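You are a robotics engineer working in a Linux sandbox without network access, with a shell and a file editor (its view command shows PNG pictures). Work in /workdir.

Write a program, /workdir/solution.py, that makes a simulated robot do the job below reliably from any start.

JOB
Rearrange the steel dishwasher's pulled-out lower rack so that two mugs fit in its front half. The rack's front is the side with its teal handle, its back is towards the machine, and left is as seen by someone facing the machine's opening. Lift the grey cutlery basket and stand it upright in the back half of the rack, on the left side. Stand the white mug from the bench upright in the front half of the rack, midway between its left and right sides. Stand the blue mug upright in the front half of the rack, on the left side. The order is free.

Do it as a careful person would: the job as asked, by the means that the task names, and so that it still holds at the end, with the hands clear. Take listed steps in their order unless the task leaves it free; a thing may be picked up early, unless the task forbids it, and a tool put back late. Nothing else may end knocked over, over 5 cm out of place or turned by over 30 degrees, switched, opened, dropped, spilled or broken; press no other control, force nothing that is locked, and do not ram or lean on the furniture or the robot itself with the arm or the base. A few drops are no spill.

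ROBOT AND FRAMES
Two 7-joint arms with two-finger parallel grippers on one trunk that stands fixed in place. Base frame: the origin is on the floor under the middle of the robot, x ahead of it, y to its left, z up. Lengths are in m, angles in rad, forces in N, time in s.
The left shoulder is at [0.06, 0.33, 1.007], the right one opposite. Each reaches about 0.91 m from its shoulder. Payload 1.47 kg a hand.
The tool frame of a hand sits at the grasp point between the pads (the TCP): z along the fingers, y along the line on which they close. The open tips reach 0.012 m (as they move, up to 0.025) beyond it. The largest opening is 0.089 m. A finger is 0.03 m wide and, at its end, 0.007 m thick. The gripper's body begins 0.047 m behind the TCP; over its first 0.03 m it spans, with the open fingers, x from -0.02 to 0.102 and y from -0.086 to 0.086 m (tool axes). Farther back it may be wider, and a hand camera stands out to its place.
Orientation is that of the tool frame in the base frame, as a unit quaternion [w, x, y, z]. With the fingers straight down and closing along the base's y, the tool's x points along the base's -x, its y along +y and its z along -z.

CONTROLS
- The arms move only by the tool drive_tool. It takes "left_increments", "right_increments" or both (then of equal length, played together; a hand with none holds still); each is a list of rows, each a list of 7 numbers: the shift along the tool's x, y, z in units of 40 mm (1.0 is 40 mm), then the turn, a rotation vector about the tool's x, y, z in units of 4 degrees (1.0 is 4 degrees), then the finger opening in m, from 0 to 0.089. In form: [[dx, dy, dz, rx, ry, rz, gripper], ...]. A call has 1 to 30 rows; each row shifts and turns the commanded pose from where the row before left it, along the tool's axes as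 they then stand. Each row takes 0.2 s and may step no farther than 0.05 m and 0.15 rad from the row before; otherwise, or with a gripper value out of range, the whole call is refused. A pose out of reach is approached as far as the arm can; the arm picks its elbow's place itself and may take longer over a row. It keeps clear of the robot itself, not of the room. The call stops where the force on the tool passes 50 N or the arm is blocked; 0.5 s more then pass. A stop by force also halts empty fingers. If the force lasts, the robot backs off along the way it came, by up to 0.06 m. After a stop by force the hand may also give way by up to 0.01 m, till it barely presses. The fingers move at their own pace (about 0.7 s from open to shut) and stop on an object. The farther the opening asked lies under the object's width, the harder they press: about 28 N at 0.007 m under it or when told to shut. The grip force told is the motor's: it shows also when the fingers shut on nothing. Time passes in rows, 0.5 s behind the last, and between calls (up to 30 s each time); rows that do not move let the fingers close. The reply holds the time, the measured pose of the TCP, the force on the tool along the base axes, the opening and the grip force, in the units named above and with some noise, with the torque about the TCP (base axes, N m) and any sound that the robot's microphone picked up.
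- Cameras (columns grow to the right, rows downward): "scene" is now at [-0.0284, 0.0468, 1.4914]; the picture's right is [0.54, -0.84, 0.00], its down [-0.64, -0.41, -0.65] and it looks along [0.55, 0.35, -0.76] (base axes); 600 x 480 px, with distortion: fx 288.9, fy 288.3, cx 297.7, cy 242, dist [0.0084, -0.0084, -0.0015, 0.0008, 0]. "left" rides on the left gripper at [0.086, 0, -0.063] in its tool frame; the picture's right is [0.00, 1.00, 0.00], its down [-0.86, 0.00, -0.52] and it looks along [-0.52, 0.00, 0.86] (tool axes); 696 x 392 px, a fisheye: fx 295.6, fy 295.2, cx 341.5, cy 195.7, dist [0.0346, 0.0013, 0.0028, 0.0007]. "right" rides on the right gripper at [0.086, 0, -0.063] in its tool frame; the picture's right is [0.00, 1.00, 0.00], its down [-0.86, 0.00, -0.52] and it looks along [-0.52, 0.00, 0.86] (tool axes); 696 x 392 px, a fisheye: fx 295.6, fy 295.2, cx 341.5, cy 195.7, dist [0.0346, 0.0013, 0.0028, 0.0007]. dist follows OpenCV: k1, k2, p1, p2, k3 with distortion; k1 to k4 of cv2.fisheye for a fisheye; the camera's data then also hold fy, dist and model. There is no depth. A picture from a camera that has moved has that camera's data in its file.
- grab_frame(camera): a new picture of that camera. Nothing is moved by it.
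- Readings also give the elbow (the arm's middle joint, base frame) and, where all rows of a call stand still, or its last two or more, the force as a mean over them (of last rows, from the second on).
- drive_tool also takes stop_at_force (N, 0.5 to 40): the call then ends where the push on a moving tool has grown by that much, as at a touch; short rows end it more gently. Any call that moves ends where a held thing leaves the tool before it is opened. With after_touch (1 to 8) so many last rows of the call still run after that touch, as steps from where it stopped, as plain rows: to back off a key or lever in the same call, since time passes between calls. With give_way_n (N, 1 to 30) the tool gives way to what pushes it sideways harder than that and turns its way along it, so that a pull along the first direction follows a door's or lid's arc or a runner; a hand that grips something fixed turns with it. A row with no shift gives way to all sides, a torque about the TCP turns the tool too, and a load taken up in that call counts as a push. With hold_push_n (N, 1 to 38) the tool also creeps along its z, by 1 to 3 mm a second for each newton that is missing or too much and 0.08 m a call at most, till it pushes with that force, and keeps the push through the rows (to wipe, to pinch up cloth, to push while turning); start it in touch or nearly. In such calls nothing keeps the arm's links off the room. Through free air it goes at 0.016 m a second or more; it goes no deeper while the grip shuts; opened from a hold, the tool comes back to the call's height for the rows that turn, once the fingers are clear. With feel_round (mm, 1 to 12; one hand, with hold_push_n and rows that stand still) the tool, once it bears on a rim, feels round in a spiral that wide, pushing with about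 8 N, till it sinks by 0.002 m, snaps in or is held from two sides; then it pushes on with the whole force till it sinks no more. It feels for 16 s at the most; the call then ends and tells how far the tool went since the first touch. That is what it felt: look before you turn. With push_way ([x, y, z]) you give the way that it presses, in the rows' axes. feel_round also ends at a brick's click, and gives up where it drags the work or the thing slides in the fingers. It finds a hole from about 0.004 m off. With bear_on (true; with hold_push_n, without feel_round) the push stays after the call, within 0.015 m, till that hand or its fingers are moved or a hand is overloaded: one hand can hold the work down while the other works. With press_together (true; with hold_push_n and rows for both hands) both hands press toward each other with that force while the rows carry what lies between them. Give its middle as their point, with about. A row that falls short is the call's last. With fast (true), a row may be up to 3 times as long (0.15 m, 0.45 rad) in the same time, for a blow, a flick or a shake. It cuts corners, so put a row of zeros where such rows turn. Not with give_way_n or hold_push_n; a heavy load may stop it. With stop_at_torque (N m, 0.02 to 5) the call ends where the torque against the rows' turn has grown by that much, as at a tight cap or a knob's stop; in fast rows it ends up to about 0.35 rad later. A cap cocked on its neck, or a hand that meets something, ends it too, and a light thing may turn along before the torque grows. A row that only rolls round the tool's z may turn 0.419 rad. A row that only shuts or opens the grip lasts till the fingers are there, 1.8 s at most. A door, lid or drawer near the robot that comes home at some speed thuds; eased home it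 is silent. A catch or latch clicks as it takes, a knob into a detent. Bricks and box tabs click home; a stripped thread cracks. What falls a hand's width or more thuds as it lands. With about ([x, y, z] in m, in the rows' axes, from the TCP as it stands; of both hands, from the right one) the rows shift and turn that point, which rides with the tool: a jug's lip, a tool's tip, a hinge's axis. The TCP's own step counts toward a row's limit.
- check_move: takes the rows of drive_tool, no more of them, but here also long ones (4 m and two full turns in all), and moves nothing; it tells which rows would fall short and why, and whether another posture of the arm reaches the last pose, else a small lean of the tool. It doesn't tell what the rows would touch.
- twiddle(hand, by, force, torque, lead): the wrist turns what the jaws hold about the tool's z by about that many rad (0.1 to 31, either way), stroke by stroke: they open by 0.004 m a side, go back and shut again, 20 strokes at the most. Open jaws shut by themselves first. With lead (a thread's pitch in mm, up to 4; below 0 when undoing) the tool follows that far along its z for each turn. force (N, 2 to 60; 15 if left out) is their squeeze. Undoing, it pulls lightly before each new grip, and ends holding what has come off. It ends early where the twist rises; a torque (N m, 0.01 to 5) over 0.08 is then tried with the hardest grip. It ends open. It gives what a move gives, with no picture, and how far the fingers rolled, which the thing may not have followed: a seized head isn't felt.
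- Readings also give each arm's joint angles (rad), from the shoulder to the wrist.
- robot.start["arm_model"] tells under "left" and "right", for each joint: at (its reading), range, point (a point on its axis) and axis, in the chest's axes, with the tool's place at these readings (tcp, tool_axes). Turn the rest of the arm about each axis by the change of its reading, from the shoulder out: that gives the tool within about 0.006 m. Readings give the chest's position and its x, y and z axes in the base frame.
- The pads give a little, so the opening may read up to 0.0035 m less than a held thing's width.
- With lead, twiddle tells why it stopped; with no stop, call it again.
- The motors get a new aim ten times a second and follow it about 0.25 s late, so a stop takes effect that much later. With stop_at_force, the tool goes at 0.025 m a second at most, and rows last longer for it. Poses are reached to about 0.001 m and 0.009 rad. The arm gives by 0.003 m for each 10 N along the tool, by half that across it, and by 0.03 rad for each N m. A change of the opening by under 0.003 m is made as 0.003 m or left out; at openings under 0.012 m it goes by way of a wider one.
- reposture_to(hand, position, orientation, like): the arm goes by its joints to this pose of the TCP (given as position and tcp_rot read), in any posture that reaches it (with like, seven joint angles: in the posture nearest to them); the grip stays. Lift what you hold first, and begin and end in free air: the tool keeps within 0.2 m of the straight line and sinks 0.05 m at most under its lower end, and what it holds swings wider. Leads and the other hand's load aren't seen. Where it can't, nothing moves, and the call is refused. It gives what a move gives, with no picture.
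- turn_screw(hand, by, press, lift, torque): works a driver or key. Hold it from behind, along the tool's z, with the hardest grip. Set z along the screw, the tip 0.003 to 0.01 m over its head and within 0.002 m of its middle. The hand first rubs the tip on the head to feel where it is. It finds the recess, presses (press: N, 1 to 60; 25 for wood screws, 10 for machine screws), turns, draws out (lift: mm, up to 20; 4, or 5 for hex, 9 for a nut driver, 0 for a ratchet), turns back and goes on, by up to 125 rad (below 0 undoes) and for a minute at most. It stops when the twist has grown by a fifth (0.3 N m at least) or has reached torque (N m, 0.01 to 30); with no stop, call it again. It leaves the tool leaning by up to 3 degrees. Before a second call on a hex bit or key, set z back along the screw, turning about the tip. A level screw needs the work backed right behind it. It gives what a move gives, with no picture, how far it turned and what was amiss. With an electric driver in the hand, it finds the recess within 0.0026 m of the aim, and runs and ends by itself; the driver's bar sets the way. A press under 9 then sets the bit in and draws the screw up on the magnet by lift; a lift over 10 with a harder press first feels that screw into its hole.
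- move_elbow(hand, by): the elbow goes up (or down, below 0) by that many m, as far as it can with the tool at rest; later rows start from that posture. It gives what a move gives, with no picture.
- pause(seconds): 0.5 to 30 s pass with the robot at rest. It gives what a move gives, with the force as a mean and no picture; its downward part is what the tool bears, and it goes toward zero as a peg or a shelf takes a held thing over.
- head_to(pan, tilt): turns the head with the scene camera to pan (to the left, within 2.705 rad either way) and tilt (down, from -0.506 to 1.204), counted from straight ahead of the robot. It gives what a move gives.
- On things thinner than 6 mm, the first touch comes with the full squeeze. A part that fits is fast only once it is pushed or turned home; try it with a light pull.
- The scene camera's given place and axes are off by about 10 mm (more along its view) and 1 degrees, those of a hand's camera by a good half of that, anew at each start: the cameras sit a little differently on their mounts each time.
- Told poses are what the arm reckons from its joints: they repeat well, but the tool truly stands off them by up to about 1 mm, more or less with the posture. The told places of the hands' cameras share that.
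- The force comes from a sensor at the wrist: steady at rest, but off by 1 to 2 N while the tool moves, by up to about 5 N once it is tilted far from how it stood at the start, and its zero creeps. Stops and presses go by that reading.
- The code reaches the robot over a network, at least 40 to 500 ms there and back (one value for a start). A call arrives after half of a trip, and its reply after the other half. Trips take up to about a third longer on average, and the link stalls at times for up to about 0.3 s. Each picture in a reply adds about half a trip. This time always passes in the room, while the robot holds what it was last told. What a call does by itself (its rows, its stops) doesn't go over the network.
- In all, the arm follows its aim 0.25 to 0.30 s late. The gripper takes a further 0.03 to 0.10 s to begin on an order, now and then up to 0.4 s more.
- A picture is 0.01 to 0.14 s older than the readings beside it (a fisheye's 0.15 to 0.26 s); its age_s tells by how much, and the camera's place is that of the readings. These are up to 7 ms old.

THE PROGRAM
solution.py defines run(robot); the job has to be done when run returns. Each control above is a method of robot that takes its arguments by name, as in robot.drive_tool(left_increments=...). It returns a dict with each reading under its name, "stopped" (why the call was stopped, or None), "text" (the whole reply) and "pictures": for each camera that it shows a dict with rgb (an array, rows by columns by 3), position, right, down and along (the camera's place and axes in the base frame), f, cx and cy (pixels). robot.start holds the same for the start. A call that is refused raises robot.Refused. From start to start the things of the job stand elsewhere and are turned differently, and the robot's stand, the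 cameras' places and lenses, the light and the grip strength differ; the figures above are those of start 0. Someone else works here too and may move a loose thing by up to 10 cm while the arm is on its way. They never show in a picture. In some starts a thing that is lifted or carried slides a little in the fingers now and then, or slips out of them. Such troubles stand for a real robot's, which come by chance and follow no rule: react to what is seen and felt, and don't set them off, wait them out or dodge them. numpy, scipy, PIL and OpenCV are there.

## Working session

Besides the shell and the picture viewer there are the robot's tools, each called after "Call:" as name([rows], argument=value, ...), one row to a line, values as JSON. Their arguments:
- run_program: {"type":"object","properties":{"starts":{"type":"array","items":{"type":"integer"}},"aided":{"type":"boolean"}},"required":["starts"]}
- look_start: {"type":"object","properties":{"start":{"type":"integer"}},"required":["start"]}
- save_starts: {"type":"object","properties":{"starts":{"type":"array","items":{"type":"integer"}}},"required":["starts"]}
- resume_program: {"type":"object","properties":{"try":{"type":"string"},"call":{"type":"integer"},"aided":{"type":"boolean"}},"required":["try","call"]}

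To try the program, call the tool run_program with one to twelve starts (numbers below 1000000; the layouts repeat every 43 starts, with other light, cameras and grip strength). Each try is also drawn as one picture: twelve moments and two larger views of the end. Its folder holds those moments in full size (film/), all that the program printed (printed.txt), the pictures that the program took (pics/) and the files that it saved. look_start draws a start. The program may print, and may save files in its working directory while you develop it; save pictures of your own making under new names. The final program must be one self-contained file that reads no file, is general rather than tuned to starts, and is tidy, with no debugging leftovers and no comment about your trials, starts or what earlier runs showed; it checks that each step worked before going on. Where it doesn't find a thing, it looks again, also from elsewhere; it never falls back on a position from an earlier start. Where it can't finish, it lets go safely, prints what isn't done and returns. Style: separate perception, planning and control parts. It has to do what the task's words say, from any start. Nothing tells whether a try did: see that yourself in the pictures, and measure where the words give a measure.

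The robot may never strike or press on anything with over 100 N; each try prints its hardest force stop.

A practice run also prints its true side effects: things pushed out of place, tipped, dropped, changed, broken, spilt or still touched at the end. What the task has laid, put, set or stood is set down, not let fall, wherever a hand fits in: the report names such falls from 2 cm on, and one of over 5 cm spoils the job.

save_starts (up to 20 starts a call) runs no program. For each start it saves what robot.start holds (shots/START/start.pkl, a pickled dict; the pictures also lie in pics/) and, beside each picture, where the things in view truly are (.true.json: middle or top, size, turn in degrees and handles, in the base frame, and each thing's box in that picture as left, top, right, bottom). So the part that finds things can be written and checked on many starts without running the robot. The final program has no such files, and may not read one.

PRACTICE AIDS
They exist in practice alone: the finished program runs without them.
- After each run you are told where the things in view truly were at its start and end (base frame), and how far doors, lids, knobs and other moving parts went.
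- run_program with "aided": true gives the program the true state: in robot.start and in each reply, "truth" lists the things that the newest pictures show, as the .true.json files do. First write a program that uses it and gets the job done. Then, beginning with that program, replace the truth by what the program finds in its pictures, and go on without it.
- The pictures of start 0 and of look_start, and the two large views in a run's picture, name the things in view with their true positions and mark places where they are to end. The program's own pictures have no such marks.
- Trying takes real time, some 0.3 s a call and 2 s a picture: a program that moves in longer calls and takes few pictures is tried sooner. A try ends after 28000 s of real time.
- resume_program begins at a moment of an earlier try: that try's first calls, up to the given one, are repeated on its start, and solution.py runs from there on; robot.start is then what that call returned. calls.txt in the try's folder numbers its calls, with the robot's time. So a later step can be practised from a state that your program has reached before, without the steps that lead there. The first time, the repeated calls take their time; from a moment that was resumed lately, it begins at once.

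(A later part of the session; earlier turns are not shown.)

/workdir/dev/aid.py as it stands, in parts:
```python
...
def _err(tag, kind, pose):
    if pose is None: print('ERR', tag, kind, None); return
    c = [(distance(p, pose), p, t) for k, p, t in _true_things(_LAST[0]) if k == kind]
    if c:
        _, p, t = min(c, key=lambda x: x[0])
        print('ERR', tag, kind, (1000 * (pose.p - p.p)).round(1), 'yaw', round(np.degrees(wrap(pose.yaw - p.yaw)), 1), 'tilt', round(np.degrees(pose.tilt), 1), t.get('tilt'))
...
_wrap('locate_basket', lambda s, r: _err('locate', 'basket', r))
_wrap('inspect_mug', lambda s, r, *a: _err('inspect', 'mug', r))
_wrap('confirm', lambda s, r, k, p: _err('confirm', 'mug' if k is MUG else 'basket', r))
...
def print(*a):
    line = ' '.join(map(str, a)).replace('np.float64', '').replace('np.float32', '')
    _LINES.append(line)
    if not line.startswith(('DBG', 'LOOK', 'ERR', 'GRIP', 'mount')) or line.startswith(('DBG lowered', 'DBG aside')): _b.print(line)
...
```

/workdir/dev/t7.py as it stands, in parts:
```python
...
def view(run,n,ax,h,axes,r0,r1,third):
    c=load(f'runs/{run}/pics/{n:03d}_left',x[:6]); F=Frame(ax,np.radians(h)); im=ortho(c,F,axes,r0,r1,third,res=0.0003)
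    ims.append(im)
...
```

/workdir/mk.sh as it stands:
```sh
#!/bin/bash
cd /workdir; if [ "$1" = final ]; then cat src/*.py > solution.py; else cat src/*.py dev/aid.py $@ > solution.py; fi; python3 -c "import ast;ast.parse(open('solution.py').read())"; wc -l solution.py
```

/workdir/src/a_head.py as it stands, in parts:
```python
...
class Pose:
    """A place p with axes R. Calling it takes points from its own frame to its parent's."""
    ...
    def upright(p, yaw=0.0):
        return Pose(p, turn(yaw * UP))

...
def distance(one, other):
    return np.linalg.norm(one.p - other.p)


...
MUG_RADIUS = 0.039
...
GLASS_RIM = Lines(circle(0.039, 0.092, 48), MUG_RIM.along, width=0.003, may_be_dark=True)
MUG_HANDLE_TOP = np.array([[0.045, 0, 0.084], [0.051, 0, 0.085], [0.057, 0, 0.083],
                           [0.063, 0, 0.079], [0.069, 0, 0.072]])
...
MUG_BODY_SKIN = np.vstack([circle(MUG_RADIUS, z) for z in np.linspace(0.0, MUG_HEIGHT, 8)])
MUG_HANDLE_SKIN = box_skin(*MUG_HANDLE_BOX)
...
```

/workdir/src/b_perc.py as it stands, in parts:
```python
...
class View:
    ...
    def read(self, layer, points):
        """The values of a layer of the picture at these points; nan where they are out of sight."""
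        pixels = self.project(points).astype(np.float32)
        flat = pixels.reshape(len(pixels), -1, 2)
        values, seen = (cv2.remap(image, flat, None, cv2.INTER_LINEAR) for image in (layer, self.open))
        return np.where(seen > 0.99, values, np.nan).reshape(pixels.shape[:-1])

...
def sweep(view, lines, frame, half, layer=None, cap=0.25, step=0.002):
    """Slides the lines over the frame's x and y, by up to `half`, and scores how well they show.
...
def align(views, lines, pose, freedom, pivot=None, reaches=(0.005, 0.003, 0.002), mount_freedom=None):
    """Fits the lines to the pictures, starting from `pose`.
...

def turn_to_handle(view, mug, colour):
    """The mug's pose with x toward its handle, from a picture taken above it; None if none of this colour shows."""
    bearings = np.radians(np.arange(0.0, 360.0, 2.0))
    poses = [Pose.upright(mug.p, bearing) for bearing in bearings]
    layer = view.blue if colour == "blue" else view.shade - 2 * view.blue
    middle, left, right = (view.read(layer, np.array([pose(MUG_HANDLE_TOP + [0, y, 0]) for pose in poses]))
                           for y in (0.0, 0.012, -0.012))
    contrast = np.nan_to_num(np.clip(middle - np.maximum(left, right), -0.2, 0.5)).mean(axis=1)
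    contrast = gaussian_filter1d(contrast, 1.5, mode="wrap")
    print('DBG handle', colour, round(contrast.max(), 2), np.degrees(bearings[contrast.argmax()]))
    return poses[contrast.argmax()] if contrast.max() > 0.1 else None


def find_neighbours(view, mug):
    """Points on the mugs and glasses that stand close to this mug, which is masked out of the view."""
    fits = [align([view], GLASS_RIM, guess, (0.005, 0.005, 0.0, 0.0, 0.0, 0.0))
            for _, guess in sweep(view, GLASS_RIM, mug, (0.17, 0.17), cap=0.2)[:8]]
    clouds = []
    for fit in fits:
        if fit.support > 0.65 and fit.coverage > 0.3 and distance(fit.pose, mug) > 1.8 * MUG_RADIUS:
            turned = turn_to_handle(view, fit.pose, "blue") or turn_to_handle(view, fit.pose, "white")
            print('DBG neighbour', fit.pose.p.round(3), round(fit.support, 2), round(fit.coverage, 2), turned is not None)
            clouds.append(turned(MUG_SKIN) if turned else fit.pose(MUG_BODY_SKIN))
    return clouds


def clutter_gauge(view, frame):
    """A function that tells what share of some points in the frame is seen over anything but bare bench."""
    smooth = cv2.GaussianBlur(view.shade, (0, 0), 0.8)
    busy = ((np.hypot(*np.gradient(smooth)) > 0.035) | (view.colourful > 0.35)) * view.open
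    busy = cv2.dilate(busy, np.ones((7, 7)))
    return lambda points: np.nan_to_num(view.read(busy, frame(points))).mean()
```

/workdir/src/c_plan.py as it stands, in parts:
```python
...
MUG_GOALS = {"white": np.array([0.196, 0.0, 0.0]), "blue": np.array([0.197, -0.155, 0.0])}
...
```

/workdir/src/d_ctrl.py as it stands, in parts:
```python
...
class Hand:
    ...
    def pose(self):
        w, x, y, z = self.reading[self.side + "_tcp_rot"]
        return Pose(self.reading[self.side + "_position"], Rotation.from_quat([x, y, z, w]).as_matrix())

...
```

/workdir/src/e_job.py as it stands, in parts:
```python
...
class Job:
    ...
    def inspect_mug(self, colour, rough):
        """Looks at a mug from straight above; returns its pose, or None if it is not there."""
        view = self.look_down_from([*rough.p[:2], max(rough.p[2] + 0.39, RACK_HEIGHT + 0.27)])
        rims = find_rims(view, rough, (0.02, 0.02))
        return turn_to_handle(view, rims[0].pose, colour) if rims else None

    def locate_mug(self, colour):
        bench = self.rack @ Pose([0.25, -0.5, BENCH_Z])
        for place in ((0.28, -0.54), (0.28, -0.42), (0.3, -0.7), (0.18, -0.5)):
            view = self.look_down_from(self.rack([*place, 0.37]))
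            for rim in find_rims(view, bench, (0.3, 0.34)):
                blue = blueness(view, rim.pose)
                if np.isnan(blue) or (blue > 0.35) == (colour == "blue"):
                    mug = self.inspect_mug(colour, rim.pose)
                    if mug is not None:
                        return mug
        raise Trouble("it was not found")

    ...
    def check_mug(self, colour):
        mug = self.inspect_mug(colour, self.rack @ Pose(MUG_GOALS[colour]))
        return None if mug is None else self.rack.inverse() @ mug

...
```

```bash
cd /workdir && ls runs | tail -20 && cat dev/marg.py && for d in runs/018_start31* runs/018_start24*; do echo $d; grep -v '^ERR\|^GRIP' $d/all.txt | cut -c1-150 | sed 's/ q \[.*//' ; done
```

```text
007_start1
008_start1
009_start1
010_start1
011_start1
012_start31
013_start30
014_start1
015_start1
015_start2
016_start2
017_start0
017_start2
017_start3
018_start17
018_start24
018_start30
018_start31
018_start7
018_start8
import re,sys,glob,numpy as np
num=lambda s:[float(x) for x in re.findall(r'-?\d+\.?\d*(?:e-?\d+)?|nan',s)]
for d in sorted(sum((glob.glob('runs/'+a+'*') for a in sys.argv[1:]),[])):
    try: T=open(d+'/all.txt').read().split('\n')
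    except FileNotFoundError: continue
    g=lambda p:[num(l[len(p):]) for l in T if l.startswith(p)]
    o=[d[5:]]
    o.append('spot %s'%[x[0] for x in g('DBG spot')]); o.append('survey %s'%g('DBG survey')[-1][:2])
    if g('ERR survey rack'): o.append('rackerr %s'%g('ERR survey rack')[0][:2])
    b=g('DBG basket'); o.append('bask gap %.2f sup %.2f'%(min(x[0]-x[1] for x in b),min(x[4] for x in b)))
    c=g('DBG confirm'); o.append('conf %s'%sorted(x[0] for x in c)[:2])
    h=g('DBG held'); o.append('held %.2f'%min(max(x[:-1]) for x in h))
    r=[x for x in g('DBG rim') if x[4]>0.5 and x[5]>0.5 and x[3]>0.35*x[5]]; o.append('rim %.2f/%.2f'%(min(x[3]/x[5] for x in r),min(x[4] for x in r)))
    o.append('hand %s'%sorted(num(l)[0] for l in T if l.startswith('DBG handle') and num(l)[0]>0.06)[:2])
    for k in ('ERR inspect mug','ERR held mug','ERR held basket'):
        e=[x[:3] for x in g(k) if len(x)>3]
        if e: o.append(k[4:]+' %s'%np.abs(e).max(0))
    G=g('GRIP'); J=[(np.array(b[:3])-a[:3]) for a,b in zip(G,G[1:])]; J=[j for j in J if np.linalg.norm(j)<0.02]
    o.append('gripjump %.1f tilt %.0f'%(1000*max(np.linalg.norm(j) for j in J),min([x[3] for x in G if x[2]<0.12] or [0])))
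    print(' | '.join(o))
runs/018_start31
DBG spot 0.64 0.91
LOOK 0 find_rack<g<do 32.1
LOOK 1 find_rack<g<do 37.2
LOOK 2 find_rack<g<do 43.2
LOOK 3 find_rack<g<do 52.3
DBG survey [(0.59), (0.46), (0.37)]
mount [-0.0037  0.0027  0.0042  0.0047  0.0027 -0.001 ]
LOOK 4 locate_basket<g<move_basket 55.1
DBG basket [(0.86), (0.72), (0.6), (0.52)] 0.99 0.59 0.89 0.76
LOOK 5 confirm<g<take 60.9
DBG confirm 0.98 0.88 [ 0.0006 -0.0006  0.0022]
LOOK 6 confirm<g<take 64.4
DBG confirm 0.82 0.7 [ 0.0009 -0.0003  0.0028]
LOOK 7 review_hold<g<move_basket 69.3
DBG held [(0.92), (0.92), (0.37), (0.91), (0.39)] 0.62
DBG track 0.64 0.64 0.2 [0.0005 0.     0.    ]
LOOK 8 review_hold<g<lower 81.8
DBG held [(0.92), (0.92), (0.43), (0.9), (0.92)] 0.62
DBG track 0.68 0.68 0.34 [-0.0006  0.      0.    ]
LOOK 9 review_hold<g<lower 87.5
DBG held [(0.92), (0.92), (0.44), (0.9), (0.44)] 0.62
DBG track 0.6 0.6 0.37 [0.0005 0.     0.    ]
DBG lowered True [-0.0015  0.0013  0.0005] 0.2
LOOK 10 check_basket<check<attempt 101.6
DBG basket [(0.97), (0.86), (0.71), (0.67)] 0.97 0.9 1.0 1.0
LOOK 11 locate_mug<move_mug 117.4
DBG rim [0.274 0.291 0.71 ] 0.84 1.0 1.0 nan
DBG rim [0.323 0.146 0.71 ] 0.73 0.98 1.0 nan
DBG rim [-0.052  0.024  0.71 ] 0.3 0.48 1.0 0.0
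DBG rim [0.098 0.299 0.71 ] 0.25 0.21 1.0 0.0
DBG rim [0.106 0.314 0.71 ] 0.2 0.21 1.0 0.0
DBG rim [0.097 0.328 0.71 ] 0.2 0.19 1.0 0.0
LOOK 12 inspect_mug<g 120.6
DBG rim [0.275 0.291 0.71 ] 0.82 1.0 1.0 nan
DBG handle white 0.45 286.0
LOOK 13 move_mug<move<attempt 120.6
DBG handle blue 0.09 178.0
DBG handle white 0.12 164.0
DBG neighbour [0.323 0.144 0.71 ] 0.66 0.92 True
DBG handle blue 0.0 0.0
DBG handle white 0.18 192.00000000000003
DBG neighbour [0.415 0.306 0.71 ] 0.95 0.81 True
LOOK 14 confirm<g<take 137.7
DBG confirm 1.0 0.83 [-0.0004 -0.0008  0.0023]
LOOK 15 confirm<g<take 142.0
DBG confirm 1.0 0.56 [ 0.0001 -0.      0.0021]
LOOK 16 review_hold<g<move_mug 168.7
DBG held [(1.0), (0.95), (0.06), (1.0), (0.57)] 0.44
DBG track 0.71 0.7 0.36 [-0.  0.  0.]
LOOK 17 review_hold<g<lower 171.2
DBG held [(0.95), (1.0), (0.3), (0.95), (0.85)] 0.44
DBG track 0.67 0.67 0.29 [0. 0. 0.]
LOOK 18 review_hold<g<lower 177.0
DBG held [(0.95), (0.95), (0.38), (0.95), (1.0)] 0.44
DBG track 0.61 0.64 0.18 [-0.0003  0.      0.    ]
DBG lowered True [ 0.0033 -0.0019  0.0035] 2.2
LOOK 19 inspect_mug<g 191.6
DBG rim [0.351 0.751 0.837] 0.69 0.98 1.0 nan
DBG handle white 0.14 90.0
LOOK 20 locate_mug<move_mug 211.5
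DBG rim [0.323 0.146 0.71 ] 0.8 0.96 1.0 nan
DBG rim [0.098 0.298 0.71 ] 0.24 0.21 1.0 0.0
DBG rim [0.106 0.307 0.71 ] 0.2 0.17 1.0 0.0
DBG rim [-0.053  0.024  0.71 ] 0.2 0.52 1.0 0.0
DBG rim [0.097 0.328 0.71 ] 0.2 0.21 1.0 0.0
DBG rim [0.079 0.299 0.71 ] 0.18 0.21 1.0 0.0
LOOK 21 inspect_mug<g 214.8
DBG rim [0.322 0.146 0.71 ] 0.77 1.0 1.0 nan
DBG handle blue 0.46 186.0
LOOK 22 move_mug<move<attempt 214.8
DBG handle blue 0.0 0.0
DBG handle white 0.14 232.00000000000003
DBG neighbour [0.415 0.306 0.71 ] 0.96 0.56 True
DBG handle blue 0.0 0.0
DBG handle white 0.14 232.00000000000003
DBG neighbour [0.415 0.306 0.71 ] 0.96 0.56 True
LOOK 23 confirm<g<take 227.9
DBG confirm 1.0 0.85 [-0.0005  0.0012  0.0007]
LOOK 24 confirm<g<take 232.2
DBG confirm 0.8 0.62 [ 0.0002 -0.0002  0.0015]
LOOK 25 review_hold<g<move_mug 256.4
DBG held [(0.91), (0.46), (0.0), (1.0), (0.96)] 0.48
DBG track 0.65 0.65 0.35 [-0.0003  0.      0.    ]
LOOK 26 review_hold<g<lower 259.1
DBG held [(1.0), (0.96), (0.42), (0.96), (1.0)] 0.48
DBG track 0.57 0.57 0.26 [ 0.0004 -0.      0.    ]
LOOK 27 review_hold<g<lower 265.2
DBG held [(1.0), (1.0), (0.39), (1.0), (1.0)] 0.48
DBG track 0.45 0.44 0.15 [0.0002 0.     0.    ]
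DBG lowered True [0.0026 0.0012 0.0032] 0.8
LOOK 28 inspect_mug<g 278.6
DBG rim [0.313 0.6   0.837] 0.7 0.92 1.0 nan
DBG handle blue 0.45 258.0
LOOK 29 check_basket<check<do 286.3
DBG basket [(1.03), (0.86), (0.71), (0.64)] 0.95 0.9 1.0 1.0
LOOK 30 inspect_mug<g 299.8
DBG rim [0.351 0.751 0.837] 0.77 0.98 1.0 nan
DBG handle white 0.16 90.0
runs/018_start24
DBG spot 0.51 0.82
LOOK 0 find_rack<g<do 21.2
LOOK 1 find_rack<g<do 25.6
LOOK 2 find_rack<g<do 31.6
LOOK 3 find_rack<g<do 33.0
DBG survey [(0.47), (0.47), (0.34)]
mount [-0.0035 -0.0058 -0.0141  0.0063  0.001   0.0052]
LOOK 4 locate_basket<g<move_basket 35.9
DBG basket [(0.64), (0.52), (0.48), (0.45)] 1.0 0.6 1.0 0.72
LOOK 5 confirm<g<take 38.5
DBG confirm 0.86 0.84 [0.0024 0.0015 0.0031]
LOOK 6 confirm<g<take 41.5
DBG confirm 0.85 0.7 [-0.0002 -0.0004  0.0036]
LOOK 7 review_hold<g<move_basket 45.2
DBG held [(0.93), (0.49), (0.45), (0.84), (0.93)] 0.66
DBG track 0.29 0.29 0.24 [0.0005 0.     0.    ]
LOOK 8 review_hold<g<lower 58.2
DBG held [(0.93), (0.93), (0.46), (0.84), (0.93)] 0.66
DBG track 0.46 0.45 0.38 [-0.0033  0.      0.    ]
LOOK 9 review_hold<g<lower 63.4
DBG held [(0.92), (0.92), (0.44), (0.84), (0.92)] 0.66
DBG track 0.46 0.45 0.42 [0.0035 0.     0.    ]
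DBG lowered True [-0.0039 -0.      0.0003] 0.1
LOOK 10 check_basket<check<attempt 81.5
DBG basket [(1.03), (0.89), (0.79), (0.77)] 0.98 0.91 1.0 0.96
LOOK 11 locate_mug<move_mug 95.6
DBG rim [0.437 0.457 0.71 ] 0.89 0.98 0.92 0.0
DBG rim [0.474 0.149 0.71 ] 0.76 0.98 1.0 0.61
DBG rim [0.122 0.314 0.71 ] 0.2 0.17 1.0 0.0
DBG rim [0.124 0.325 0.71 ] 0.2 0.17 1.0 0.0
DBG rim [0.112 0.307 0.71 ] 0.19 0.19 1.0 0.0
LOOK 12 inspect_mug<g 101.7
DBG rim [0.437 0.456 0.71 ] 0.84 1.0 1.0 nan
DBG handle white 0.43 352.0
LOOK 13 move_mug<move<attempt 101.7
DBG handle blue 0.0 0.0
DBG handle white 0.02 320.0
DBG neighbour [0.564 0.276 0.71 ] 0.94 1.0 False
DBG aside [0. 0. 0.] -119.99999999999999 -0.065312484603754
LOOK 14 confirm<g<take 113.8
DBG confirm 0.98 0.85 [ 0.0025 -0.0016  0.0008]
LOOK 15 confirm<g<take 117.6
DBG confirm 0.33 0.62 [-0.0078 -0.001  -0.0033]
white: it is no longer where it was seen
LOOK 16 inspect_mug<g 133.4
LOOK 17 locate_mug<move_mug 150.0
DBG rim [0.459 0.389 0.71 ] 0.89 0.85 1.0 0.0
DBG rim [0.472 0.147 0.71 ] 0.72 1.0 0.9 0.56
DBG rim [0.123 0.322 0.71 ] 0.2 0.23 1.0 0.0
DBG rim [0.284 0.163 0.71 ] 0.17 0.29 1.0 0.0
DBG rim [0.564 0.272 0.71 ] 0.16 0.48 1.0 0.0
LOOK 18 inspect_mug<g 154.2
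DBG rim [0.46 0.39 0.71] 0.83 1.0 1.0 nan
DBG handle white 0.42 346.0
LOOK 19 move_mug<move<attempt 154.2
LOOK 20 confirm<g<take 166.3
DBG confirm 1.0 0.85 [-0.0001  0.0004  0.0009]
LOOK 21 confirm<g<take 170.1
DBG confirm 0.83 0.62 [0.0011 0.0015 0.002 ]
LOOK 22 review_hold<g<move_mug 191.3
DBG held [(1.0), (1.0), (0.38), (1.0), (1.0)] 0.5
DBG track 0.52 0.52 0.43 [-0.0003  0.      0.    ]
LOOK 23 review_hold<g<lower 193.5
DBG held [(1.0), (0.64), (0.36), (1.0), (1.0)] 0.5
DBG track 0.53 0.53 0.35 [-0.0006  0.      0.    ]
LOOK 24 review_hold<g<lower 199.0
DBG held [(0.96), (0.96), (0.32), (0.96), (0.96)] 0.48
DBG track 0.64 0.64 0.23 [-0.0003  0.      0.    ]
DBG lowered True [0.0031 0.0004 0.0018] 0.8
LOOK 25 inspect_mug<g 209.9
DBG rim [0.501 0.801 0.837] 0.77 0.96 1.0 nan
DBG handle white 0.36 82.0
LOOK 26 locate_mug<move_mug 222.4
DBG rim [0.474 0.149 0.71 ] 0.57 1.0 0.81 0.58
DBG rim [0.112 0.307 0.71 ] 0.2 0.19 1.0 0.0
DBG rim [0.123 0.315 0.71 ] 0.19 0.19 1.0 0.0
LOOK 27 inspect_mug<g 225.0
DBG rim [0.474 0.15  0.71 ] 0.66 1.0 1.0 nan
DBG handle blue 0.45 332.0
LOOK 28 move_mug<move<attempt 225.0
DBG handle blue 0.0 0.0
DBG handle white 0.01 148.0
DBG neighbour [0.565 0.277 0.71 ] 1.0 1.0 False
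DBG handle blue 0.0 0.0
DBG handle white 0.01 148.0
DBG neighbour [0.565 0.277 0.71 ] 1.0 1.0 False
LOOK 29 confirm<g<take 241.9
DBG confirm 1.0 0.85 [ 0.0017 -0.      0.0001]
LOOK 30 confirm<g<take 245.7
DBG confirm 1.0 0.62 [0.0008 0.0007 0.    ]
LOOK 31 review_hold<g<move_mug 270.4
DBG held [(1.0), (0.96), (0.34), (1.0), (1.0)] 0.54
DBG track 0.38 0.38 0.4 [0.0003 0.     0.    ]
LOOK 32 review_hold<g<lower 272.4
DBG held [(1.0), (0.58), (0.38), (1.0), (1.0)] 0.54
DBG track 0.36 0.37 0.32 [0.001 0.    0.   ]
LOOK 33 review_hold<g<lower 277.8
DBG held [(1.0), (1.0), (0.38), (1.0), (1.0)] 0.5
DBG track 0.4 0.4 0.2 [-0.0003  0.      0.    ]
DBG lowered True [-0.0022  0.0029  0.0019] 1.0
LOOK 34 inspect_mug<g 286.6
DBG rim [0.457 0.657 0.837] 0.67 0.85 1.0 nan
DBG handle blue 0.44 252.0
LOOK 35 inspect_mug<g 289.8
DBG rim [0.501 0.803 0.837] 0.72 0.98 1.0 nan
DBG handle white 0.38 82.0
LOOK 36 check_basket<check<do 294.7
DBG basket [(0.93), (0.81), (0.79), (0.64)] 0.92 0.96 0.95 0.56
```

```bash
cd /workdir && python3 - <<'E'
import re
p='src/b_perc.py'; s=open(p).read()
old=s[s.index('def turn_to_handle'):s.index('def find_neighbours')]
new='''HANDLE_CONTRAST = {"white": 0.22, "blue": 0.08}


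def turn_to_handle(view, mug, colour):
    """The mug's pose with x toward its handle, from a picture taken above it; and whether one of this colour shows."""
    bearings = np.radians(np.arange(0.0, 360.0, 2.0))
    poses = [Pose.upright(mug.p, bearing) for bearing in bearings]
    layer = view.blue if colour == "blue" else view.shade - 2 * view.blue
    middle, left, right = (view.read(layer, np.array([pose(MUG_HANDLE_TOP + [0, y, 0]) for pose in poses]))
                           for y in (0.0, 0.012, -0.012))
    contrast = np.nan_to_num(np.clip(middle - np.maximum(left, right), -0.2, 0.5)).mean(axis=1)
    contrast = gaussian_filter1d(contrast, 1.5, mode="wrap")
    print('DBG handle', colour, round(contrast.max(), 2), np.degrees(bearings[contrast.argmax()]))
    return poses[contrast.argmax()], contrast.max() > HANDLE_CONTRAST[colour]


'''
s=s.replace(old,new)
old=s[s.index('def find_neighbours'):s.index('def clutter_gauge')]
new='''def find_neighbours(view, mug):
    """Points on the mugs and glasses that stand close to this mug, which is masked out of the view."""
    known, clouds = [mug], []
    for _, guess in sweep(view, GLASS_RIM, mug, (0.17, 0.17), cap=0.2)[:8]:
        fit = align([view], GLASS_RIM, guess, (0.005, 0.005, 0.0, 0.0, 0.0, 0.0))
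        if fit.support > 0.6 and fit.coverage > 0.3 and all(distance(fit.pose, pose) > 1.8 * MUG_RADIUS for pose in known):
            handles = [turn_to_handle(view, fit.pose, colour) for colour in HANDLE_CONTRAST]
            print('DBG neighbour', fit.pose.p.round(3), round(fit.support, 2), round(fit.coverage, 2), [h[1] for h in handles])
            known.append(fit.pose)
            clouds += [fit.pose(MUG_BODY_SKIN), *(pose(MUG_HANDLE_SKIN) for pose, shows in handles if shows)]
    return clouds


'''
s=s.replace(old,new)
open(p,'w').write(s)
p='src/e_job.py'; s=open(p).read()
s=s.replace('''        """Looks at a mug from straight above; returns its pose, or None if it is not there."""''','''        """Looks at a mug from straight above; returns its pose (None if it is not there) and whether it has this colour."""''')
s=s.replace("return turn_to_handle(view, rims[0].pose, colour) if rims else None","return turn_to_handle(view, rims[0].pose, colour) if rims else (None, False)")
s=s.replace('''                    mug = self.inspect_mug(colour, rim.pose)
                    if mug is not None:
''','''                    mug, has_colour = self.inspect_mug(colour, rim.pose)
                    if has_colour:
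''')
s=s.replace("        mug = self.inspect_mug(colour, self.rack @ Pose(MUG_GOALS[colour]))","        mug, _ = self.inspect_mug(colour, self.rack @ Pose(MUG_GOALS[colour]))")
open(p,'w').write(s)
p='dev/aid.py'; s=open(p).read()
s=s.replace("_err('inspect', 'mug', r))","_err('inspect', 'mug', r[0]))")
open(p,'w').write(s)
E
./mk.sh
```

```text
1300 solution.py
```

Call:
run_program(starts=[4,5,6,9,10,11,12,13], aided=true)

```text
start 4: the program ran to its end; ended at 280 s after 180 calls; force stops 0; side effects: none; picture: runs/019_start4/film.png
truly, at the start (base frame, m): cutlery basket middle [0.414, 0.754, 0.946], turned 75.0 degrees; lower rack back left spot top [0.174, 0.628, 0.837], turned 75.0 degrees; mug middle [0.424, 0.26, 0.757], turned -168.0 degrees; lower rack front middle spot top [0.407, 0.727, 0.837], turned 75.0 degrees; mug middle [0.484, 0.087, 0.757], turned 45.0 degrees; lower rack front left spot top [0.367, 0.577, 0.837], turned 75.0 degrees; left basket lid middle [0.401, 0.707, 0.965], turned to -0.0 degrees (shut 0.0, open 86.0); steel dishwasher lower rack middle [0.358, 0.74, 0.88], slid to 0.525 (shut 0.0, open 0.525); right basket lid middle [0.426, 0.801, 0.965], turned to -0.0 degrees (shut 0.0, open 86.0); steel dishwasher upper rack middle [-0.155, 0.826, 1.185], slid to 0.0 (shut 0.0, open 0.44); steel dishwasher door middle [0.384, 0.733, 0.764], turned to 90.0 degrees (shut 0.0, open 90.0); steel dishwasher salt cap middle [-0.067, 0.677, 0.778], turned 90.0 degrees
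truly, at the end (base frame, m): cutlery basket middle [0.175, 0.632, 0.946], turned 75.0 degrees; mug middle [0.491, 0.686, 0.884], turned -111.0 degrees; lower rack front middle spot top [0.407, 0.727, 0.837], turned 75.0 degrees; mug middle [0.452, 0.536, 0.884], turned -106.0 degrees; lower rack front left spot top [0.367, 0.577, 0.837], turned 75.0 degrees; steel dishwasher cover release key middle [0.598, 0.585, 0.812], slid to -0.0 (shut 0.0, open 0.002); left basket lid middle [0.163, 0.585, 0.965], turned to -0.0 degrees (shut 0.0, open 86.0); steel dishwasher lower rack middle [0.358, 0.74, 0.88], slid to 0.5248 (shut 0.0, open 0.525); steel dishwasher tablet cover middle [0.628, 0.697, 0.814], slid to 0.066 (shut 0.0, open 0.066); right basket lid middle [0.188, 0.679, 0.965], turned to -0.0 degrees (shut 0.0, open 86.0)
truly, parts that move: left basket lid turns from 0 (shut) to 86 (open) degrees: -0 at the start, -0 to -0 on the way, -0 at the end; steel dishwasher lower rack slides from 0 (shut) to 525 (open) mm: 525 at the start, 524.8 to 525 on the way, 524.8 at the end; right basket lid turns from 0 (shut) to 86 (open) degrees: -0 at the start, -0 to -0 on the way, -0 at the end; steel dishwasher upper rack slides from 0 (shut) to 440 (open) mm: 0 at the start, 0 to 0 on the way, 0 at the end; steel dishwasher door turns from 0 (shut) to 90 (open) degrees: 90 at the start, 90 to 90 on the way, 90 at the end; steel dishwasher cover release key slides from 0 (shut) to 2 (open) mm: -0 at the start, -0 to -0 on the way, -0 at the end; steel dishwasher tablet cover slides from 0 (shut) to 66 (open) mm: 66 at the start, 66 to 66 on the way, 66 at the end
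DBG lowered True [0.0144 0.0001 0.0014] 0.4
DBG lowered True [-0.0154 -0.0001  0.0697] 1.2
DBG lowered True [0.0024 0.0006 0.0012] 0.3
DBG lowered True [0.0024 0.0026 0.0034] 2.3
DBG lowered True [-0.0032  0.0007  0.0027] 1.5

start 5: the program ran to its end; ended at 268 s after 176 calls; force stops 0; side effects: none; picture: runs/019_start5/film.png
truly, at the start (base frame, m): cutlery basket middle [0.414, 0.754, 0.946], turned 75.0 degrees; lower rack back left spot top [0.173, 0.628, 0.837], turned 75.0 degrees; mug middle [0.443, 0.295, 0.757], turned 67.0 degrees; lower rack front middle spot top [0.406, 0.727, 0.837], turned 75.0 degrees; mug middle [0.487, 0.118, 0.757], turned 123.0 degrees; lower rack front left spot top [0.367, 0.577, 0.837], turned 75.0 degrees; left basket lid middle [0.401, 0.707, 0.965], turned to -0.0 degrees (shut 0.0, open 86.0); steel dishwasher lower rack middle [0.357, 0.74, 0.88], slid to 0.525 (shut 0.0, open 0.525); right basket lid middle [0.426, 0.801, 0.965], turned to -0.0 degrees (shut 0.0, open 86.0); steel dishwasher door middle [0.384, 0.733, 0.764], turned to 90.0 degrees (shut 0.0, open 90.0); steel dishwasher upper rack middle [-0.155, 0.826, 1.185], slid to 0.0 (shut 0.0, open 0.44); steel dishwasher salt cap middle [-0.067, 0.677, 0.778], turned 90.0 degrees; front cup shelf middle [-0.026, 1.011, 1.246], turned to -0.0 degrees (shut 0.0, open 95.0); steel dishwasher filter middle [-0.033, 0.844, 0.736], turned 90.0 degrees
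truly, at the end (base frame, m): cutlery basket middle [0.171, 0.632, 0.946], turned 75.0 degrees; mug middle [0.507, 0.718, 0.884], turned 71.0 degrees; lower rack front middle spot top [0.406, 0.727, 0.837], turned 75.0 degrees; mug middle [0.456, 0.531, 0.884], turned -103.0 degrees; lower rack front left spot top [0.367, 0.577, 0.837], turned 75.0 degrees; steel dishwasher cover release key middle [0.597, 0.585, 0.812], slid to -0.0 (shut 0.0, open 0.002); left basket lid middle [0.158, 0.585, 0.965], turned to -0.0 degrees (shut 0.0, open 86.0); steel dishwasher lower rack middle [0.357, 0.74, 0.88], slid to 0.525 (shut 0.0, open 0.525); steel dishwasher tablet cover middle [0.627, 0.697, 0.814], slid to 0.066 (shut 0.0, open 0.066); right basket lid middle [0.183, 0.679, 0.965], turned to -0.0 degrees (shut 0.0, open 86.0)
truly, parts that move: left basket lid turns from 0 (shut) to 86 (open) degrees: -0 at the start, -0 to -0 on the way, -0 at the end; steel dishwasher lower rack slides from 0 (shut) to 525 (open) mm: 525 at the start, 525 to 525 on the way, 525 at the end; right basket lid turns from 0 (shut) to 86 (open) degrees: -0 at the start, -0 to -0 on the way, -0 at the end; steel dishwasher door turns from 0 (shut) to 90 (open) degrees: 90 at the start, 90 to 90 on the way, 90 at the end; steel dishwasher upper rack slides from 0 (shut) to 440 (open) mm: 0 at the start, 0 to 0 on the way, 0 at the end; front cup shelf turns from 0 (shut) to 95 (open) degrees: -0 at the start, -0 to -0 on the way, -0 at the end; steel dishwasher cover release key slides from 0 (shut) to 2 (open) mm: -0 at the start, -0 to -0 on the way, -0 at the end; steel dishwasher tablet cover slides from 0 (shut) to 66 (open) mm: 66 at the start, 66 to 66 on the way, 66 at the end
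DBG lowered True [-0.0015 -0.0009  0.0007] 0.4
DBG lowered True [ 0.0029 -0.0002  0.0037] 1.2
DBG lowered True [-0.0027  0.0005  0.005 ] 1.2

start 6: the program ran to its end; ended at 350 s after 207 calls; force stops 0; side effects: none; picture: runs/019_start6/film.png
truly, at the start (base frame, m): cutlery basket middle [0.414, 0.754, 0.946], turned 75.0 degrees; lower rack back left spot top [0.174, 0.628, 0.837], turned 75.0 degrees; mug middle [0.45, 0.289, 0.757], turned 6.0 degrees; lower rack front middle spot top [0.407, 0.727, 0.837], turned 75.0 degrees; mug middle [0.494, 0.126, 0.757], turned 97.0 degrees; lower rack front left spot top [0.367, 0.577, 0.837], turned 75.0 degrees; left basket lid middle [0.401, 0.707, 0.965], turned to -0.0 degrees (shut 0.0, open 86.0); steel dishwasher lower rack middle [0.358, 0.74, 0.88], slid to 0.525 (shut 0.0, open 0.525); right basket lid middle [0.426, 0.801, 0.965], turned to -0.0 degrees (shut 0.0, open 86.0); steel dishwasher upper rack middle [-0.155, 0.826, 1.185], slid to 0.0 (shut 0.0, open 0.44); steel dishwasher door middle [0.384, 0.733, 0.764], turned to 90.0 degrees (shut 0.0, open 90.0); steel dishwasher salt cap middle [-0.067, 0.677, 0.778], turned 90.0 degrees
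truly, at the end (base frame, m): cutlery basket middle [0.173, 0.631, 0.946], turned 75.0 degrees; mug middle [0.514, 0.716, 0.884], turned 54.0 degrees; lower rack front middle spot top [0.407, 0.727, 0.837], turned 75.0 degrees; mug middle [0.457, 0.532, 0.884], turned -105.0 degrees; lower rack front left spot top [0.367, 0.577, 0.837], turned 75.0 degrees; steel dishwasher cover release key middle [0.598, 0.585, 0.812], slid to -0.0 (shut 0.0, open 0.002); left basket lid middle [0.16, 0.584, 0.965], turned to -0.0 degrees (shut 0.0, open 86.0); steel dishwasher lower rack middle [0.358, 0.74, 0.88], slid to 0.5249 (shut 0.0, open 0.525); steel dishwasher tablet cover middle [0.628, 0.697, 0.814], slid to 0.066 (shut 0.0, open 0.066); right basket lid middle [0.185, 0.678, 0.965], turned to -0.0 degrees (shut 0.0, open 86.0); used tumbler middle [0.565, 0.272, 0.756], turned 90.0 degrees
truly, parts that move: left basket lid turns from 0 (shut) to 86 (open) degrees: -0 at the start, -0 to -0 on the way, -0 at the end; steel dishwasher lower rack slides from 0 (shut) to 525 (open) mm: 525 at the start, 524.9 to 525 on the way, 524.9 at the end; right basket lid turns from 0 (shut) to 86 (open) degrees: -0 at the start, -0 to -0 on the way, -0 at the end; steel dishwasher upper rack slides from 0 (shut) to 440 (open) mm: 0 at the start, 0 to 0 on the way, 0 at the end; steel dishwasher door turns from 0 (shut) to 90 (open) degrees: 90 at the start, 90 to 90 on the way, 90 at the end; steel dishwasher cover release key slides from 0 (shut) to 2 (open) mm: -0 at the start, -0 to -0 on the way, -0 at the end; steel dishwasher tablet cover slides from 0 (shut) to 66 (open) mm: 66 at the start, 66 to 66 on the way, 66 at the end
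DBG lowered True [-0.0011 -0.0007  0.0014] 0.3
DBG lowered True [0.0036 0.0006 0.004 ] 1.3
blue: the fingers met something on their way down
DBG lowered True [0.0019 0.0007 0.0036] 0.7

start 9: the program ran to its end; ended at 295 s after 170 calls; force stops 0; side effects: none; picture: runs/019_start9/film.png
truly, at the start (base frame, m): cutlery basket middle [0.414, 0.754, 0.946], turned 75.0 degrees; lower rack back left spot top [0.173, 0.628, 0.837], turned 75.0 degrees; mug middle [0.434, 0.324, 0.757], turned 30.0 degrees; lower rack front middle spot top [0.406, 0.727, 0.837], turned 75.0 degrees; mug middle [0.461, 0.078, 0.757], turned -14.0 degrees; lower rack front left spot top [0.367, 0.577, 0.837], turned 75.0 degrees; left basket lid middle [0.401, 0.707, 0.965], turned to -0.0 degrees (shut 0.0, open 86.0); right basket lid middle [0.426, 0.801, 0.965], turned to -0.0 degrees (shut 0.0, open 86.0); steel dishwasher lower rack middle [0.357, 0.74, 0.88], slid to 0.525 (shut 0.0, open 0.525); steel dishwasher upper rack middle [-0.155, 0.826, 1.185], slid to 0.0 (shut 0.0, open 0.44); steel dishwasher door middle [0.384, 0.733, 0.764], turned to 90.0 degrees (shut 0.0, open 90.0); steel dishwasher salt cap middle [-0.067, 0.677, 0.778], turned 90.0 degrees; used tumbler middle [0.565, 0.244, 0.756], turned 90.0 degrees
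truly, at the end (base frame, m): cutlery basket middle [0.172, 0.632, 0.946], turned 75.0 degrees; mug middle [0.512, 0.714, 0.884], turned 54.0 degrees; lower rack front middle spot top [0.406, 0.727, 0.837], turned 75.0 degrees; mug middle [0.446, 0.538, 0.884], turned -125.0 degrees; lower rack front left spot top [0.367, 0.577, 0.837], turned 75.0 degrees; steel dishwasher cover release key middle [0.597, 0.585, 0.812], slid to -0.0 (shut 0.0, open 0.002); steel dishwasher lower rack middle [0.357, 0.74, 0.88], slid to 0.525 (shut 0.0, open 0.525); left basket lid middle [0.159, 0.585, 0.965], turned to -0.0 degrees (shut 0.0, open 86.0); steel dishwasher tablet cover middle [0.627, 0.697, 0.814], slid to 0.066 (shut 0.0, open 0.066); right basket lid middle [0.184, 0.679, 0.965], turned to -0.0 degrees (shut 0.0, open 86.0)
truly, parts that move: left basket lid turns from 0 (shut) to 86 (open) degrees: -0 at the start, -0 to -0 on the way, -0 at the end; right basket lid turns from 0 (shut) to 86 (open) degrees: -0 at the start, -0 to -0 on the way, -0 at the end; steel dishwasher lower rack slides from 0 (shut) to 525 (open) mm: 525 at the start, 525 to 525 on the way, 525 at the end; steel dishwasher upper rack slides from 0 (shut) to 440 (open) mm: 0 at the start, 0 to 0 on the way, 0 at the end; steel dishwasher door turns from 0 (shut) to 90 (open) degrees: 90 at the start, 90 to 90 on the way, 90 at the end; steel dishwasher cover release key slides from 0 (shut) to 2 (open) mm: -0 at the start, -0 to -0 on the way, -0 at the end; steel dishwasher tablet cover slides from 0 (shut) to 66 (open) mm: 66 at the start, 66 to 66 on the way, 66 at the end
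DBG lowered True [-0.0008  0.0002  0.0007] 0.0
DBG lowered True [ 0.0023 -0.0031  0.0055] 2.0
DBG lowered True [-0.0014  0.001   0.0026] 0.3

start 10: the program ran to its end; ended at 113 s after 76 calls; force stops 0; side effects: none; picture: runs/019_start10/film.png
truly, at the start (base frame, m): cutlery basket middle [0.464, 0.804, 0.946], turned 75.0 degrees; lower rack back left spot top [0.223, 0.678, 0.837], turned 75.0 degrees; mug middle [0.467, 0.302, 0.757], turned 123.0 degrees; lower rack front middle spot top [0.456, 0.777, 0.837], turned 75.0 degrees; mug middle [0.522, 0.123, 0.757], turned 7.0 degrees; lower rack front left spot top [0.417, 0.627, 0.837], turned 75.0 degrees; left basket lid middle [0.451, 0.757, 0.965], turned to -0.0 degrees (shut 0.0, open 86.0); right basket lid middle [0.476, 0.851, 0.965], turned to -0.0 degrees (shut 0.0, open 86.0); steel dishwasher lower rack middle [0.407, 0.79, 0.88], slid to 0.525 (shut 0.0, open 0.525); dinner plate middle [0.562, -0.145, 0.735], turned 130.0 degrees; dinner plate middle [0.561, -0.146, 0.729], turned 110.0 degrees; dinner plate middle [0.56, -0.147, 0.722], turned 90.0 degrees
truly, at the end (base frame, m): cutlery basket middle [0.477, 0.766, 1.014], turned 76.0 degrees; lower rack back left spot top [0.223, 0.678, 0.837], turned 75.0 degrees; mug middle [0.467, 0.302, 0.757], turned 123.0 degrees; mug middle [0.522, 0.123, 0.757], turned 7.0 degrees; lower rack front left spot top [0.417, 0.627, 0.837], turned 75.0 degrees; left basket lid middle [0.465, 0.719, 1.032], turned to -0.0 degrees (shut 0.0, open 86.0); right basket lid middle [0.489, 0.813, 1.032], turned to -0.0 degrees (shut 0.0, open 86.0); steel dishwasher cover release key middle [0.647, 0.635, 0.812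], slid to -0.0 (shut 0.0, open 0.002); used tumbler middle [0.615, 0.293, 0.756], turned 90.0 degrees; steel dishwasher lower rack middle [0.407, 0.79, 0.88], slid to 0.525 (shut 0.0, open 0.525)
truly, parts that move: left basket lid turns from 0 (shut) to 86 (open) degrees: -0 at the start, -0 to -0 on the way, -0 at the end; right basket lid turns from 0 (shut) to 86 (open) degrees: -0 at the start, -0 to -0 on the way, -0 at the end; steel dishwasher lower rack slides from 0 (shut) to 525 (open) mm: 525 at the start, 524.9 to 525 on the way, 525 at the end; steel dishwasher cover release key slides from 0 (shut) to 2 (open) mm: -0 at the start, -0 to -0 on the way, -0 at the end; steel dishwasher door turns from 0 (shut) to 90 (open) degrees: 90 at the start, 90 to 90 on the way, 90 at the end; steel dishwasher tablet cover slides from 0 (shut) to 66 (open) mm: 66 at the start, 66 to 66 on the way, 66 at the end
DBG lowered True [-0.016  -0.0002  0.0677] 0.1
DBG lowered True [-0.0049  0.0003  0.0682] 0.4
DBG lowered True [0.0048 0.0007 0.0684] 0.1
basket: it would not stand at its place
DBG lowered False [-0.0121 -0.0313  0.0894] 0.4
DBG lowered False [-0.0117 -0.0314  0.0881] 0.4
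DBG lowered False [-0.0126 -0.0295  0.0871] 0.4
taking it back: it would not stand at its place
stopped: the arm fell short
Not done: the cutlery basket does not stand at the back left of the rack.
Not done: the white mug does not stand at the front middle of the rack.
Not done: the blue mug does not stand at the front left of the rack.

start 11: the program ran to its end; ended at 242 s after 171 calls; force stops 0; side effects: none; picture: runs/019_start11/film.png
truly, at the start (base frame, m): cutlery basket middle [0.414, 0.754, 0.946], turned 75.0 degrees; lower rack back left spot top [0.173, 0.628, 0.837], turned 75.0 degrees; mug middle [0.419, 0.278, 0.757], turned -61.0 degrees; lower rack front middle spot top [0.406, 0.727, 0.837], turned 75.0 degrees; mug middle [0.467, 0.106, 0.757], turned -81.0 degrees; lower rack front left spot top [0.367, 0.577, 0.837], turned 75.0 degrees; left basket lid middle [0.401, 0.707, 0.965], turned to -0.0 degrees (shut 0.0, open 86.0); right basket lid middle [0.426, 0.801, 0.965], turned to -0.0 degrees (shut 0.0, open 86.0); steel dishwasher lower rack middle [0.357, 0.74, 0.88], slid to 0.525 (shut 0.0, open 0.525); steel dishwasher upper rack middle [-0.155, 0.826, 1.185], slid to 0.0 (shut 0.0, open 0.44); steel dishwasher door middle [0.384, 0.733, 0.764], turned to 90.0 degrees (shut 0.0, open 90.0); steel dishwasher salt cap middle [-0.067, 0.677, 0.778], turned 90.0 degrees
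truly, at the end (base frame, m): cutlery basket middle [0.174, 0.634, 0.946], turned 75.0 degrees; mug middle [0.503, 0.721, 0.884], turned 81.0 degrees; lower rack front middle spot top [0.406, 0.727, 0.837], turned 75.0 degrees; mug middle [0.45, 0.539, 0.884], turned -118.0 degrees; lower rack front left spot top [0.367, 0.577, 0.837], turned 75.0 degrees; steel dishwasher cover release key middle [0.597, 0.585, 0.812], slid to -0.0 (shut 0.0, open 0.002); left basket lid middle [0.161, 0.587, 0.965], turned to -0.0 degrees (shut 0.0, open 86.0); steel dishwasher lower rack middle [0.357, 0.74, 0.88], slid to 0.5249 (shut 0.0, open 0.525); steel dishwasher tablet cover middle [0.627, 0.697, 0.814], slid to 0.066 (shut 0.0, open 0.066); right basket lid middle [0.186, 0.681, 0.965], turned to -0.0 degrees (shut 0.0, open 86.0)
truly, parts that move: left basket lid turns from 0 (shut) to 86 (open) degrees: -0 at the start, -0 to -0 on the way, -0 at the end; right basket lid turns from 0 (shut) to 86 (open) degrees: -0 at the start, -0 to -0 on the way, -0 at the end; steel dishwasher lower rack slides from 0 (shut) to 525 (open) mm: 525 at the start, 524.8 to 525 on the way, 524.9 at the end; steel dishwasher upper rack slides from 0 (shut) to 440 (open) mm: 0 at the start, 0 to 0 on the way, 0 at the end; steel dishwasher door turns from 0 (shut) to 90 (open) degrees: 90 at the start, 90 to 90 on the way, 90 at the end; steel dishwasher cover release key slides from 0 (shut) to 2 (open) mm: -0 at the start, -0 to -0 on the way, -0 at the end; steel dishwasher tablet cover slides from 0 (shut) to 66 (open) mm: 66 at the start, 66 to 66 on the way, 66 at the end
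DBG lowered True [0.0003 0.0013 0.0011] 0.2
DBG lowered True [ 0.0004 -0.0008  0.0038] 0.8
DBG lowered True [-0.0013  0.0004  0.0018] 1.1

start 12: the program ran to its end; ended at 307 s after 179 calls; force stops 0; side effects: none; picture: runs/019_start12/film.png
truly, at the start (base frame, m): cutlery basket middle [0.414, 0.804, 0.946], turned 75.0 degrees; lower rack back left spot top [0.174, 0.678, 0.837], turned 75.0 degrees; mug middle [0.424, 0.253, 0.757], turned -158.0 degrees; lower rack front middle spot top [0.407, 0.777, 0.837], turned 75.0 degrees; mug middle [0.488, 0.087, 0.757], turned 63.0 degrees; lower rack front left spot top [0.367, 0.627, 0.837], turned 75.0 degrees; left basket lid middle [0.401, 0.757, 0.965], turned to -0.0 degrees (shut 0.0, open 86.0); steel dishwasher lower rack middle [0.358, 0.79, 0.88], slid to 0.525 (shut 0.0, open 0.525); right basket lid middle [0.426, 0.851, 0.965], turned to -0.0 degrees (shut 0.0, open 86.0); steel dishwasher upper rack middle [-0.155, 0.876, 1.185], slid to 0.0 (shut 0.0, open 0.44); front cup shelf middle [-0.026, 1.061, 1.246], turned to -0.0 degrees (shut 0.0, open 95.0); steel dishwasher door middle [0.384, 0.783, 0.764], turned to 90.0 degrees (shut 0.0, open 90.0); steel dishwasher salt cap middle [-0.067, 0.727, 0.778], turned 90.0 degrees
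truly, at the end (base frame, m): cutlery basket middle [0.173, 0.681, 0.946], turned 75.0 degrees; mug middle [0.513, 0.765, 0.884], turned 51.0 degrees; lower rack front middle spot top [0.407, 0.777, 0.837], turned 75.0 degrees; mug middle [0.455, 0.587, 0.884], turned -103.0 degrees; lower rack front left spot top [0.367, 0.627, 0.837], turned 75.0 degrees; steel dishwasher cover release key middle [0.598, 0.635, 0.812], slid to -0.0 (shut 0.0, open 0.002); left basket lid middle [0.161, 0.634, 0.965], turned to -0.0 degrees (shut 0.0, open 86.0)
truly, parts that move: left basket lid turns from 0 (shut) to 86 (open) degrees: -0 at the start, -0 to -0 on the way, -0 at the end; steel dishwasher lower rack slides from 0 (shut) to 525 (open) mm: 525 at the start, 524.9 to 525 on the way, 524.9 at the end; right basket lid turns from 0 (shut) to 86 (open) degrees: -0 at the start, -0 to -0 on the way, -0 at the end; steel dishwasher upper rack slides from 0 (shut) to 440 (open) mm: 0 at the start, 0 to 0 on the way, 0 at the end; front cup shelf turns from 0 (shut) to 95 (open) degrees: -0 at the start, -0 to -0 on the way, -0 at the end; steel dishwasher door turns from 0 (shut) to 90 (open) degrees: 90 at the start, 90 to 90 on the way, 90 at the end; steel dishwasher cover release key slides from 0 (shut) to 2 (open) mm: -0 at the start, -0 to -0 on the way, -0 at the end; steel dishwasher tablet cover slides from 0 (shut) to 66 (open) mm: 66 at the start, 66 to 66 on the way, 66 at the end
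DBG lowered True [ 0.0005 -0.0004  0.0015] 0.1
DBG lowered True [ 0.0042 -0.0018  0.0038] 2.3
DBG lowered True [0.0005 0.0019 0.0021] 0.5

start 13: the program ran to its end; ended at 312 s after 179 calls; force stops 0; side effects: none; picture: runs/019_start13/film.png
truly, at the start (base frame, m): cutlery basket middle [0.414, 0.754, 0.946], turned 75.0 degrees; lower rack back left spot top [0.174, 0.628, 0.837], turned 75.0 degrees; mug middle [0.441, 0.281, 0.757], turned 28.0 degrees; lower rack front middle spot top [0.407, 0.727, 0.837], turned 75.0 degrees; mug middle [0.482, 0.102, 0.757], turned 153.0 degrees; lower rack front left spot top [0.367, 0.577, 0.837], turned 75.0 degrees; left basket lid middle [0.401, 0.707, 0.965], turned to -0.0 degrees (shut 0.0, open 86.0); right basket lid middle [0.426, 0.801, 0.965], turned to -0.0 degrees (shut 0.0, open 86.0); steel dishwasher lower rack middle [0.358, 0.74, 0.88], slid to 0.525 (shut 0.0, open 0.525); steel dishwasher upper rack middle [-0.155, 0.826, 1.185], slid to 0.0 (shut 0.0, open 0.44)
truly, at the end (base frame, m): cutlery basket middle [0.171, 0.633, 0.946], turned 75.0 degrees; mug middle [0.514, 0.716, 0.884], turned 52.0 degrees; lower rack front middle spot top [0.407, 0.727, 0.837], turned 75.0 degrees; mug middle [0.453, 0.536, 0.884], turned -105.0 degrees; lower rack front left spot top [0.367, 0.577, 0.837], turned 75.0 degrees; steel dishwasher cover release key middle [0.598, 0.585, 0.812], slid to -0.0 (shut 0.0, open 0.002); left basket lid middle [0.159, 0.586, 0.965], turned to -0.0 degrees (shut 0.0, open 86.0); steel dishwasher lower rack middle [0.358, 0.74, 0.88], slid to 0.525 (shut 0.0, open 0.525); steel dishwasher tablet cover middle [0.628, 0.697, 0.814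], slid to 0.066 (shut 0.0, open 0.066); right basket lid middle [0.184, 0.68, 0.965], turned to -0.0 degrees (shut 0.0, open 86.0)
truly, parts that move: left basket lid turns from 0 (shut) to 86 (open) degrees: -0 at the start, -0 to -0 on the way, -0 at the end; right basket lid turns from 0 (shut) to 86 (open) degrees: -0 at the start, -0 to -0 on the way, -0 at the end; steel dishwasher lower rack slides from 0 (shut) to 525 (open) mm: 525 at the start, 525 to 525 on the way, 525 at the end; steel dishwasher upper rack slides from 0 (shut) to 440 (open) mm: 0 at the start, 0 to 0 on the way, 0 at the end; steel dishwasher cover release key slides from 0 (shut) to 2 (open) mm: -0 at the start, -0 to -0 on the way, -0 at the end; steel dishwasher tablet cover slides from 0 (shut) to 66 (open) mm: 66 at the start, 66 to 66 on the way, 66 at the end; steel dishwasher door turns from 0 (shut) to 90 (open) degrees: 90 at the start, 90 to 90 on the way, 90 at the end
DBG lowered True [-0.002   0.0004  0.001 ] 0.1
DBG lowered True [ 0.0022 -0.0009  0.0052] 2.1
DBG lowered True [0.0003 0.0008 0.0033] 0.7
```

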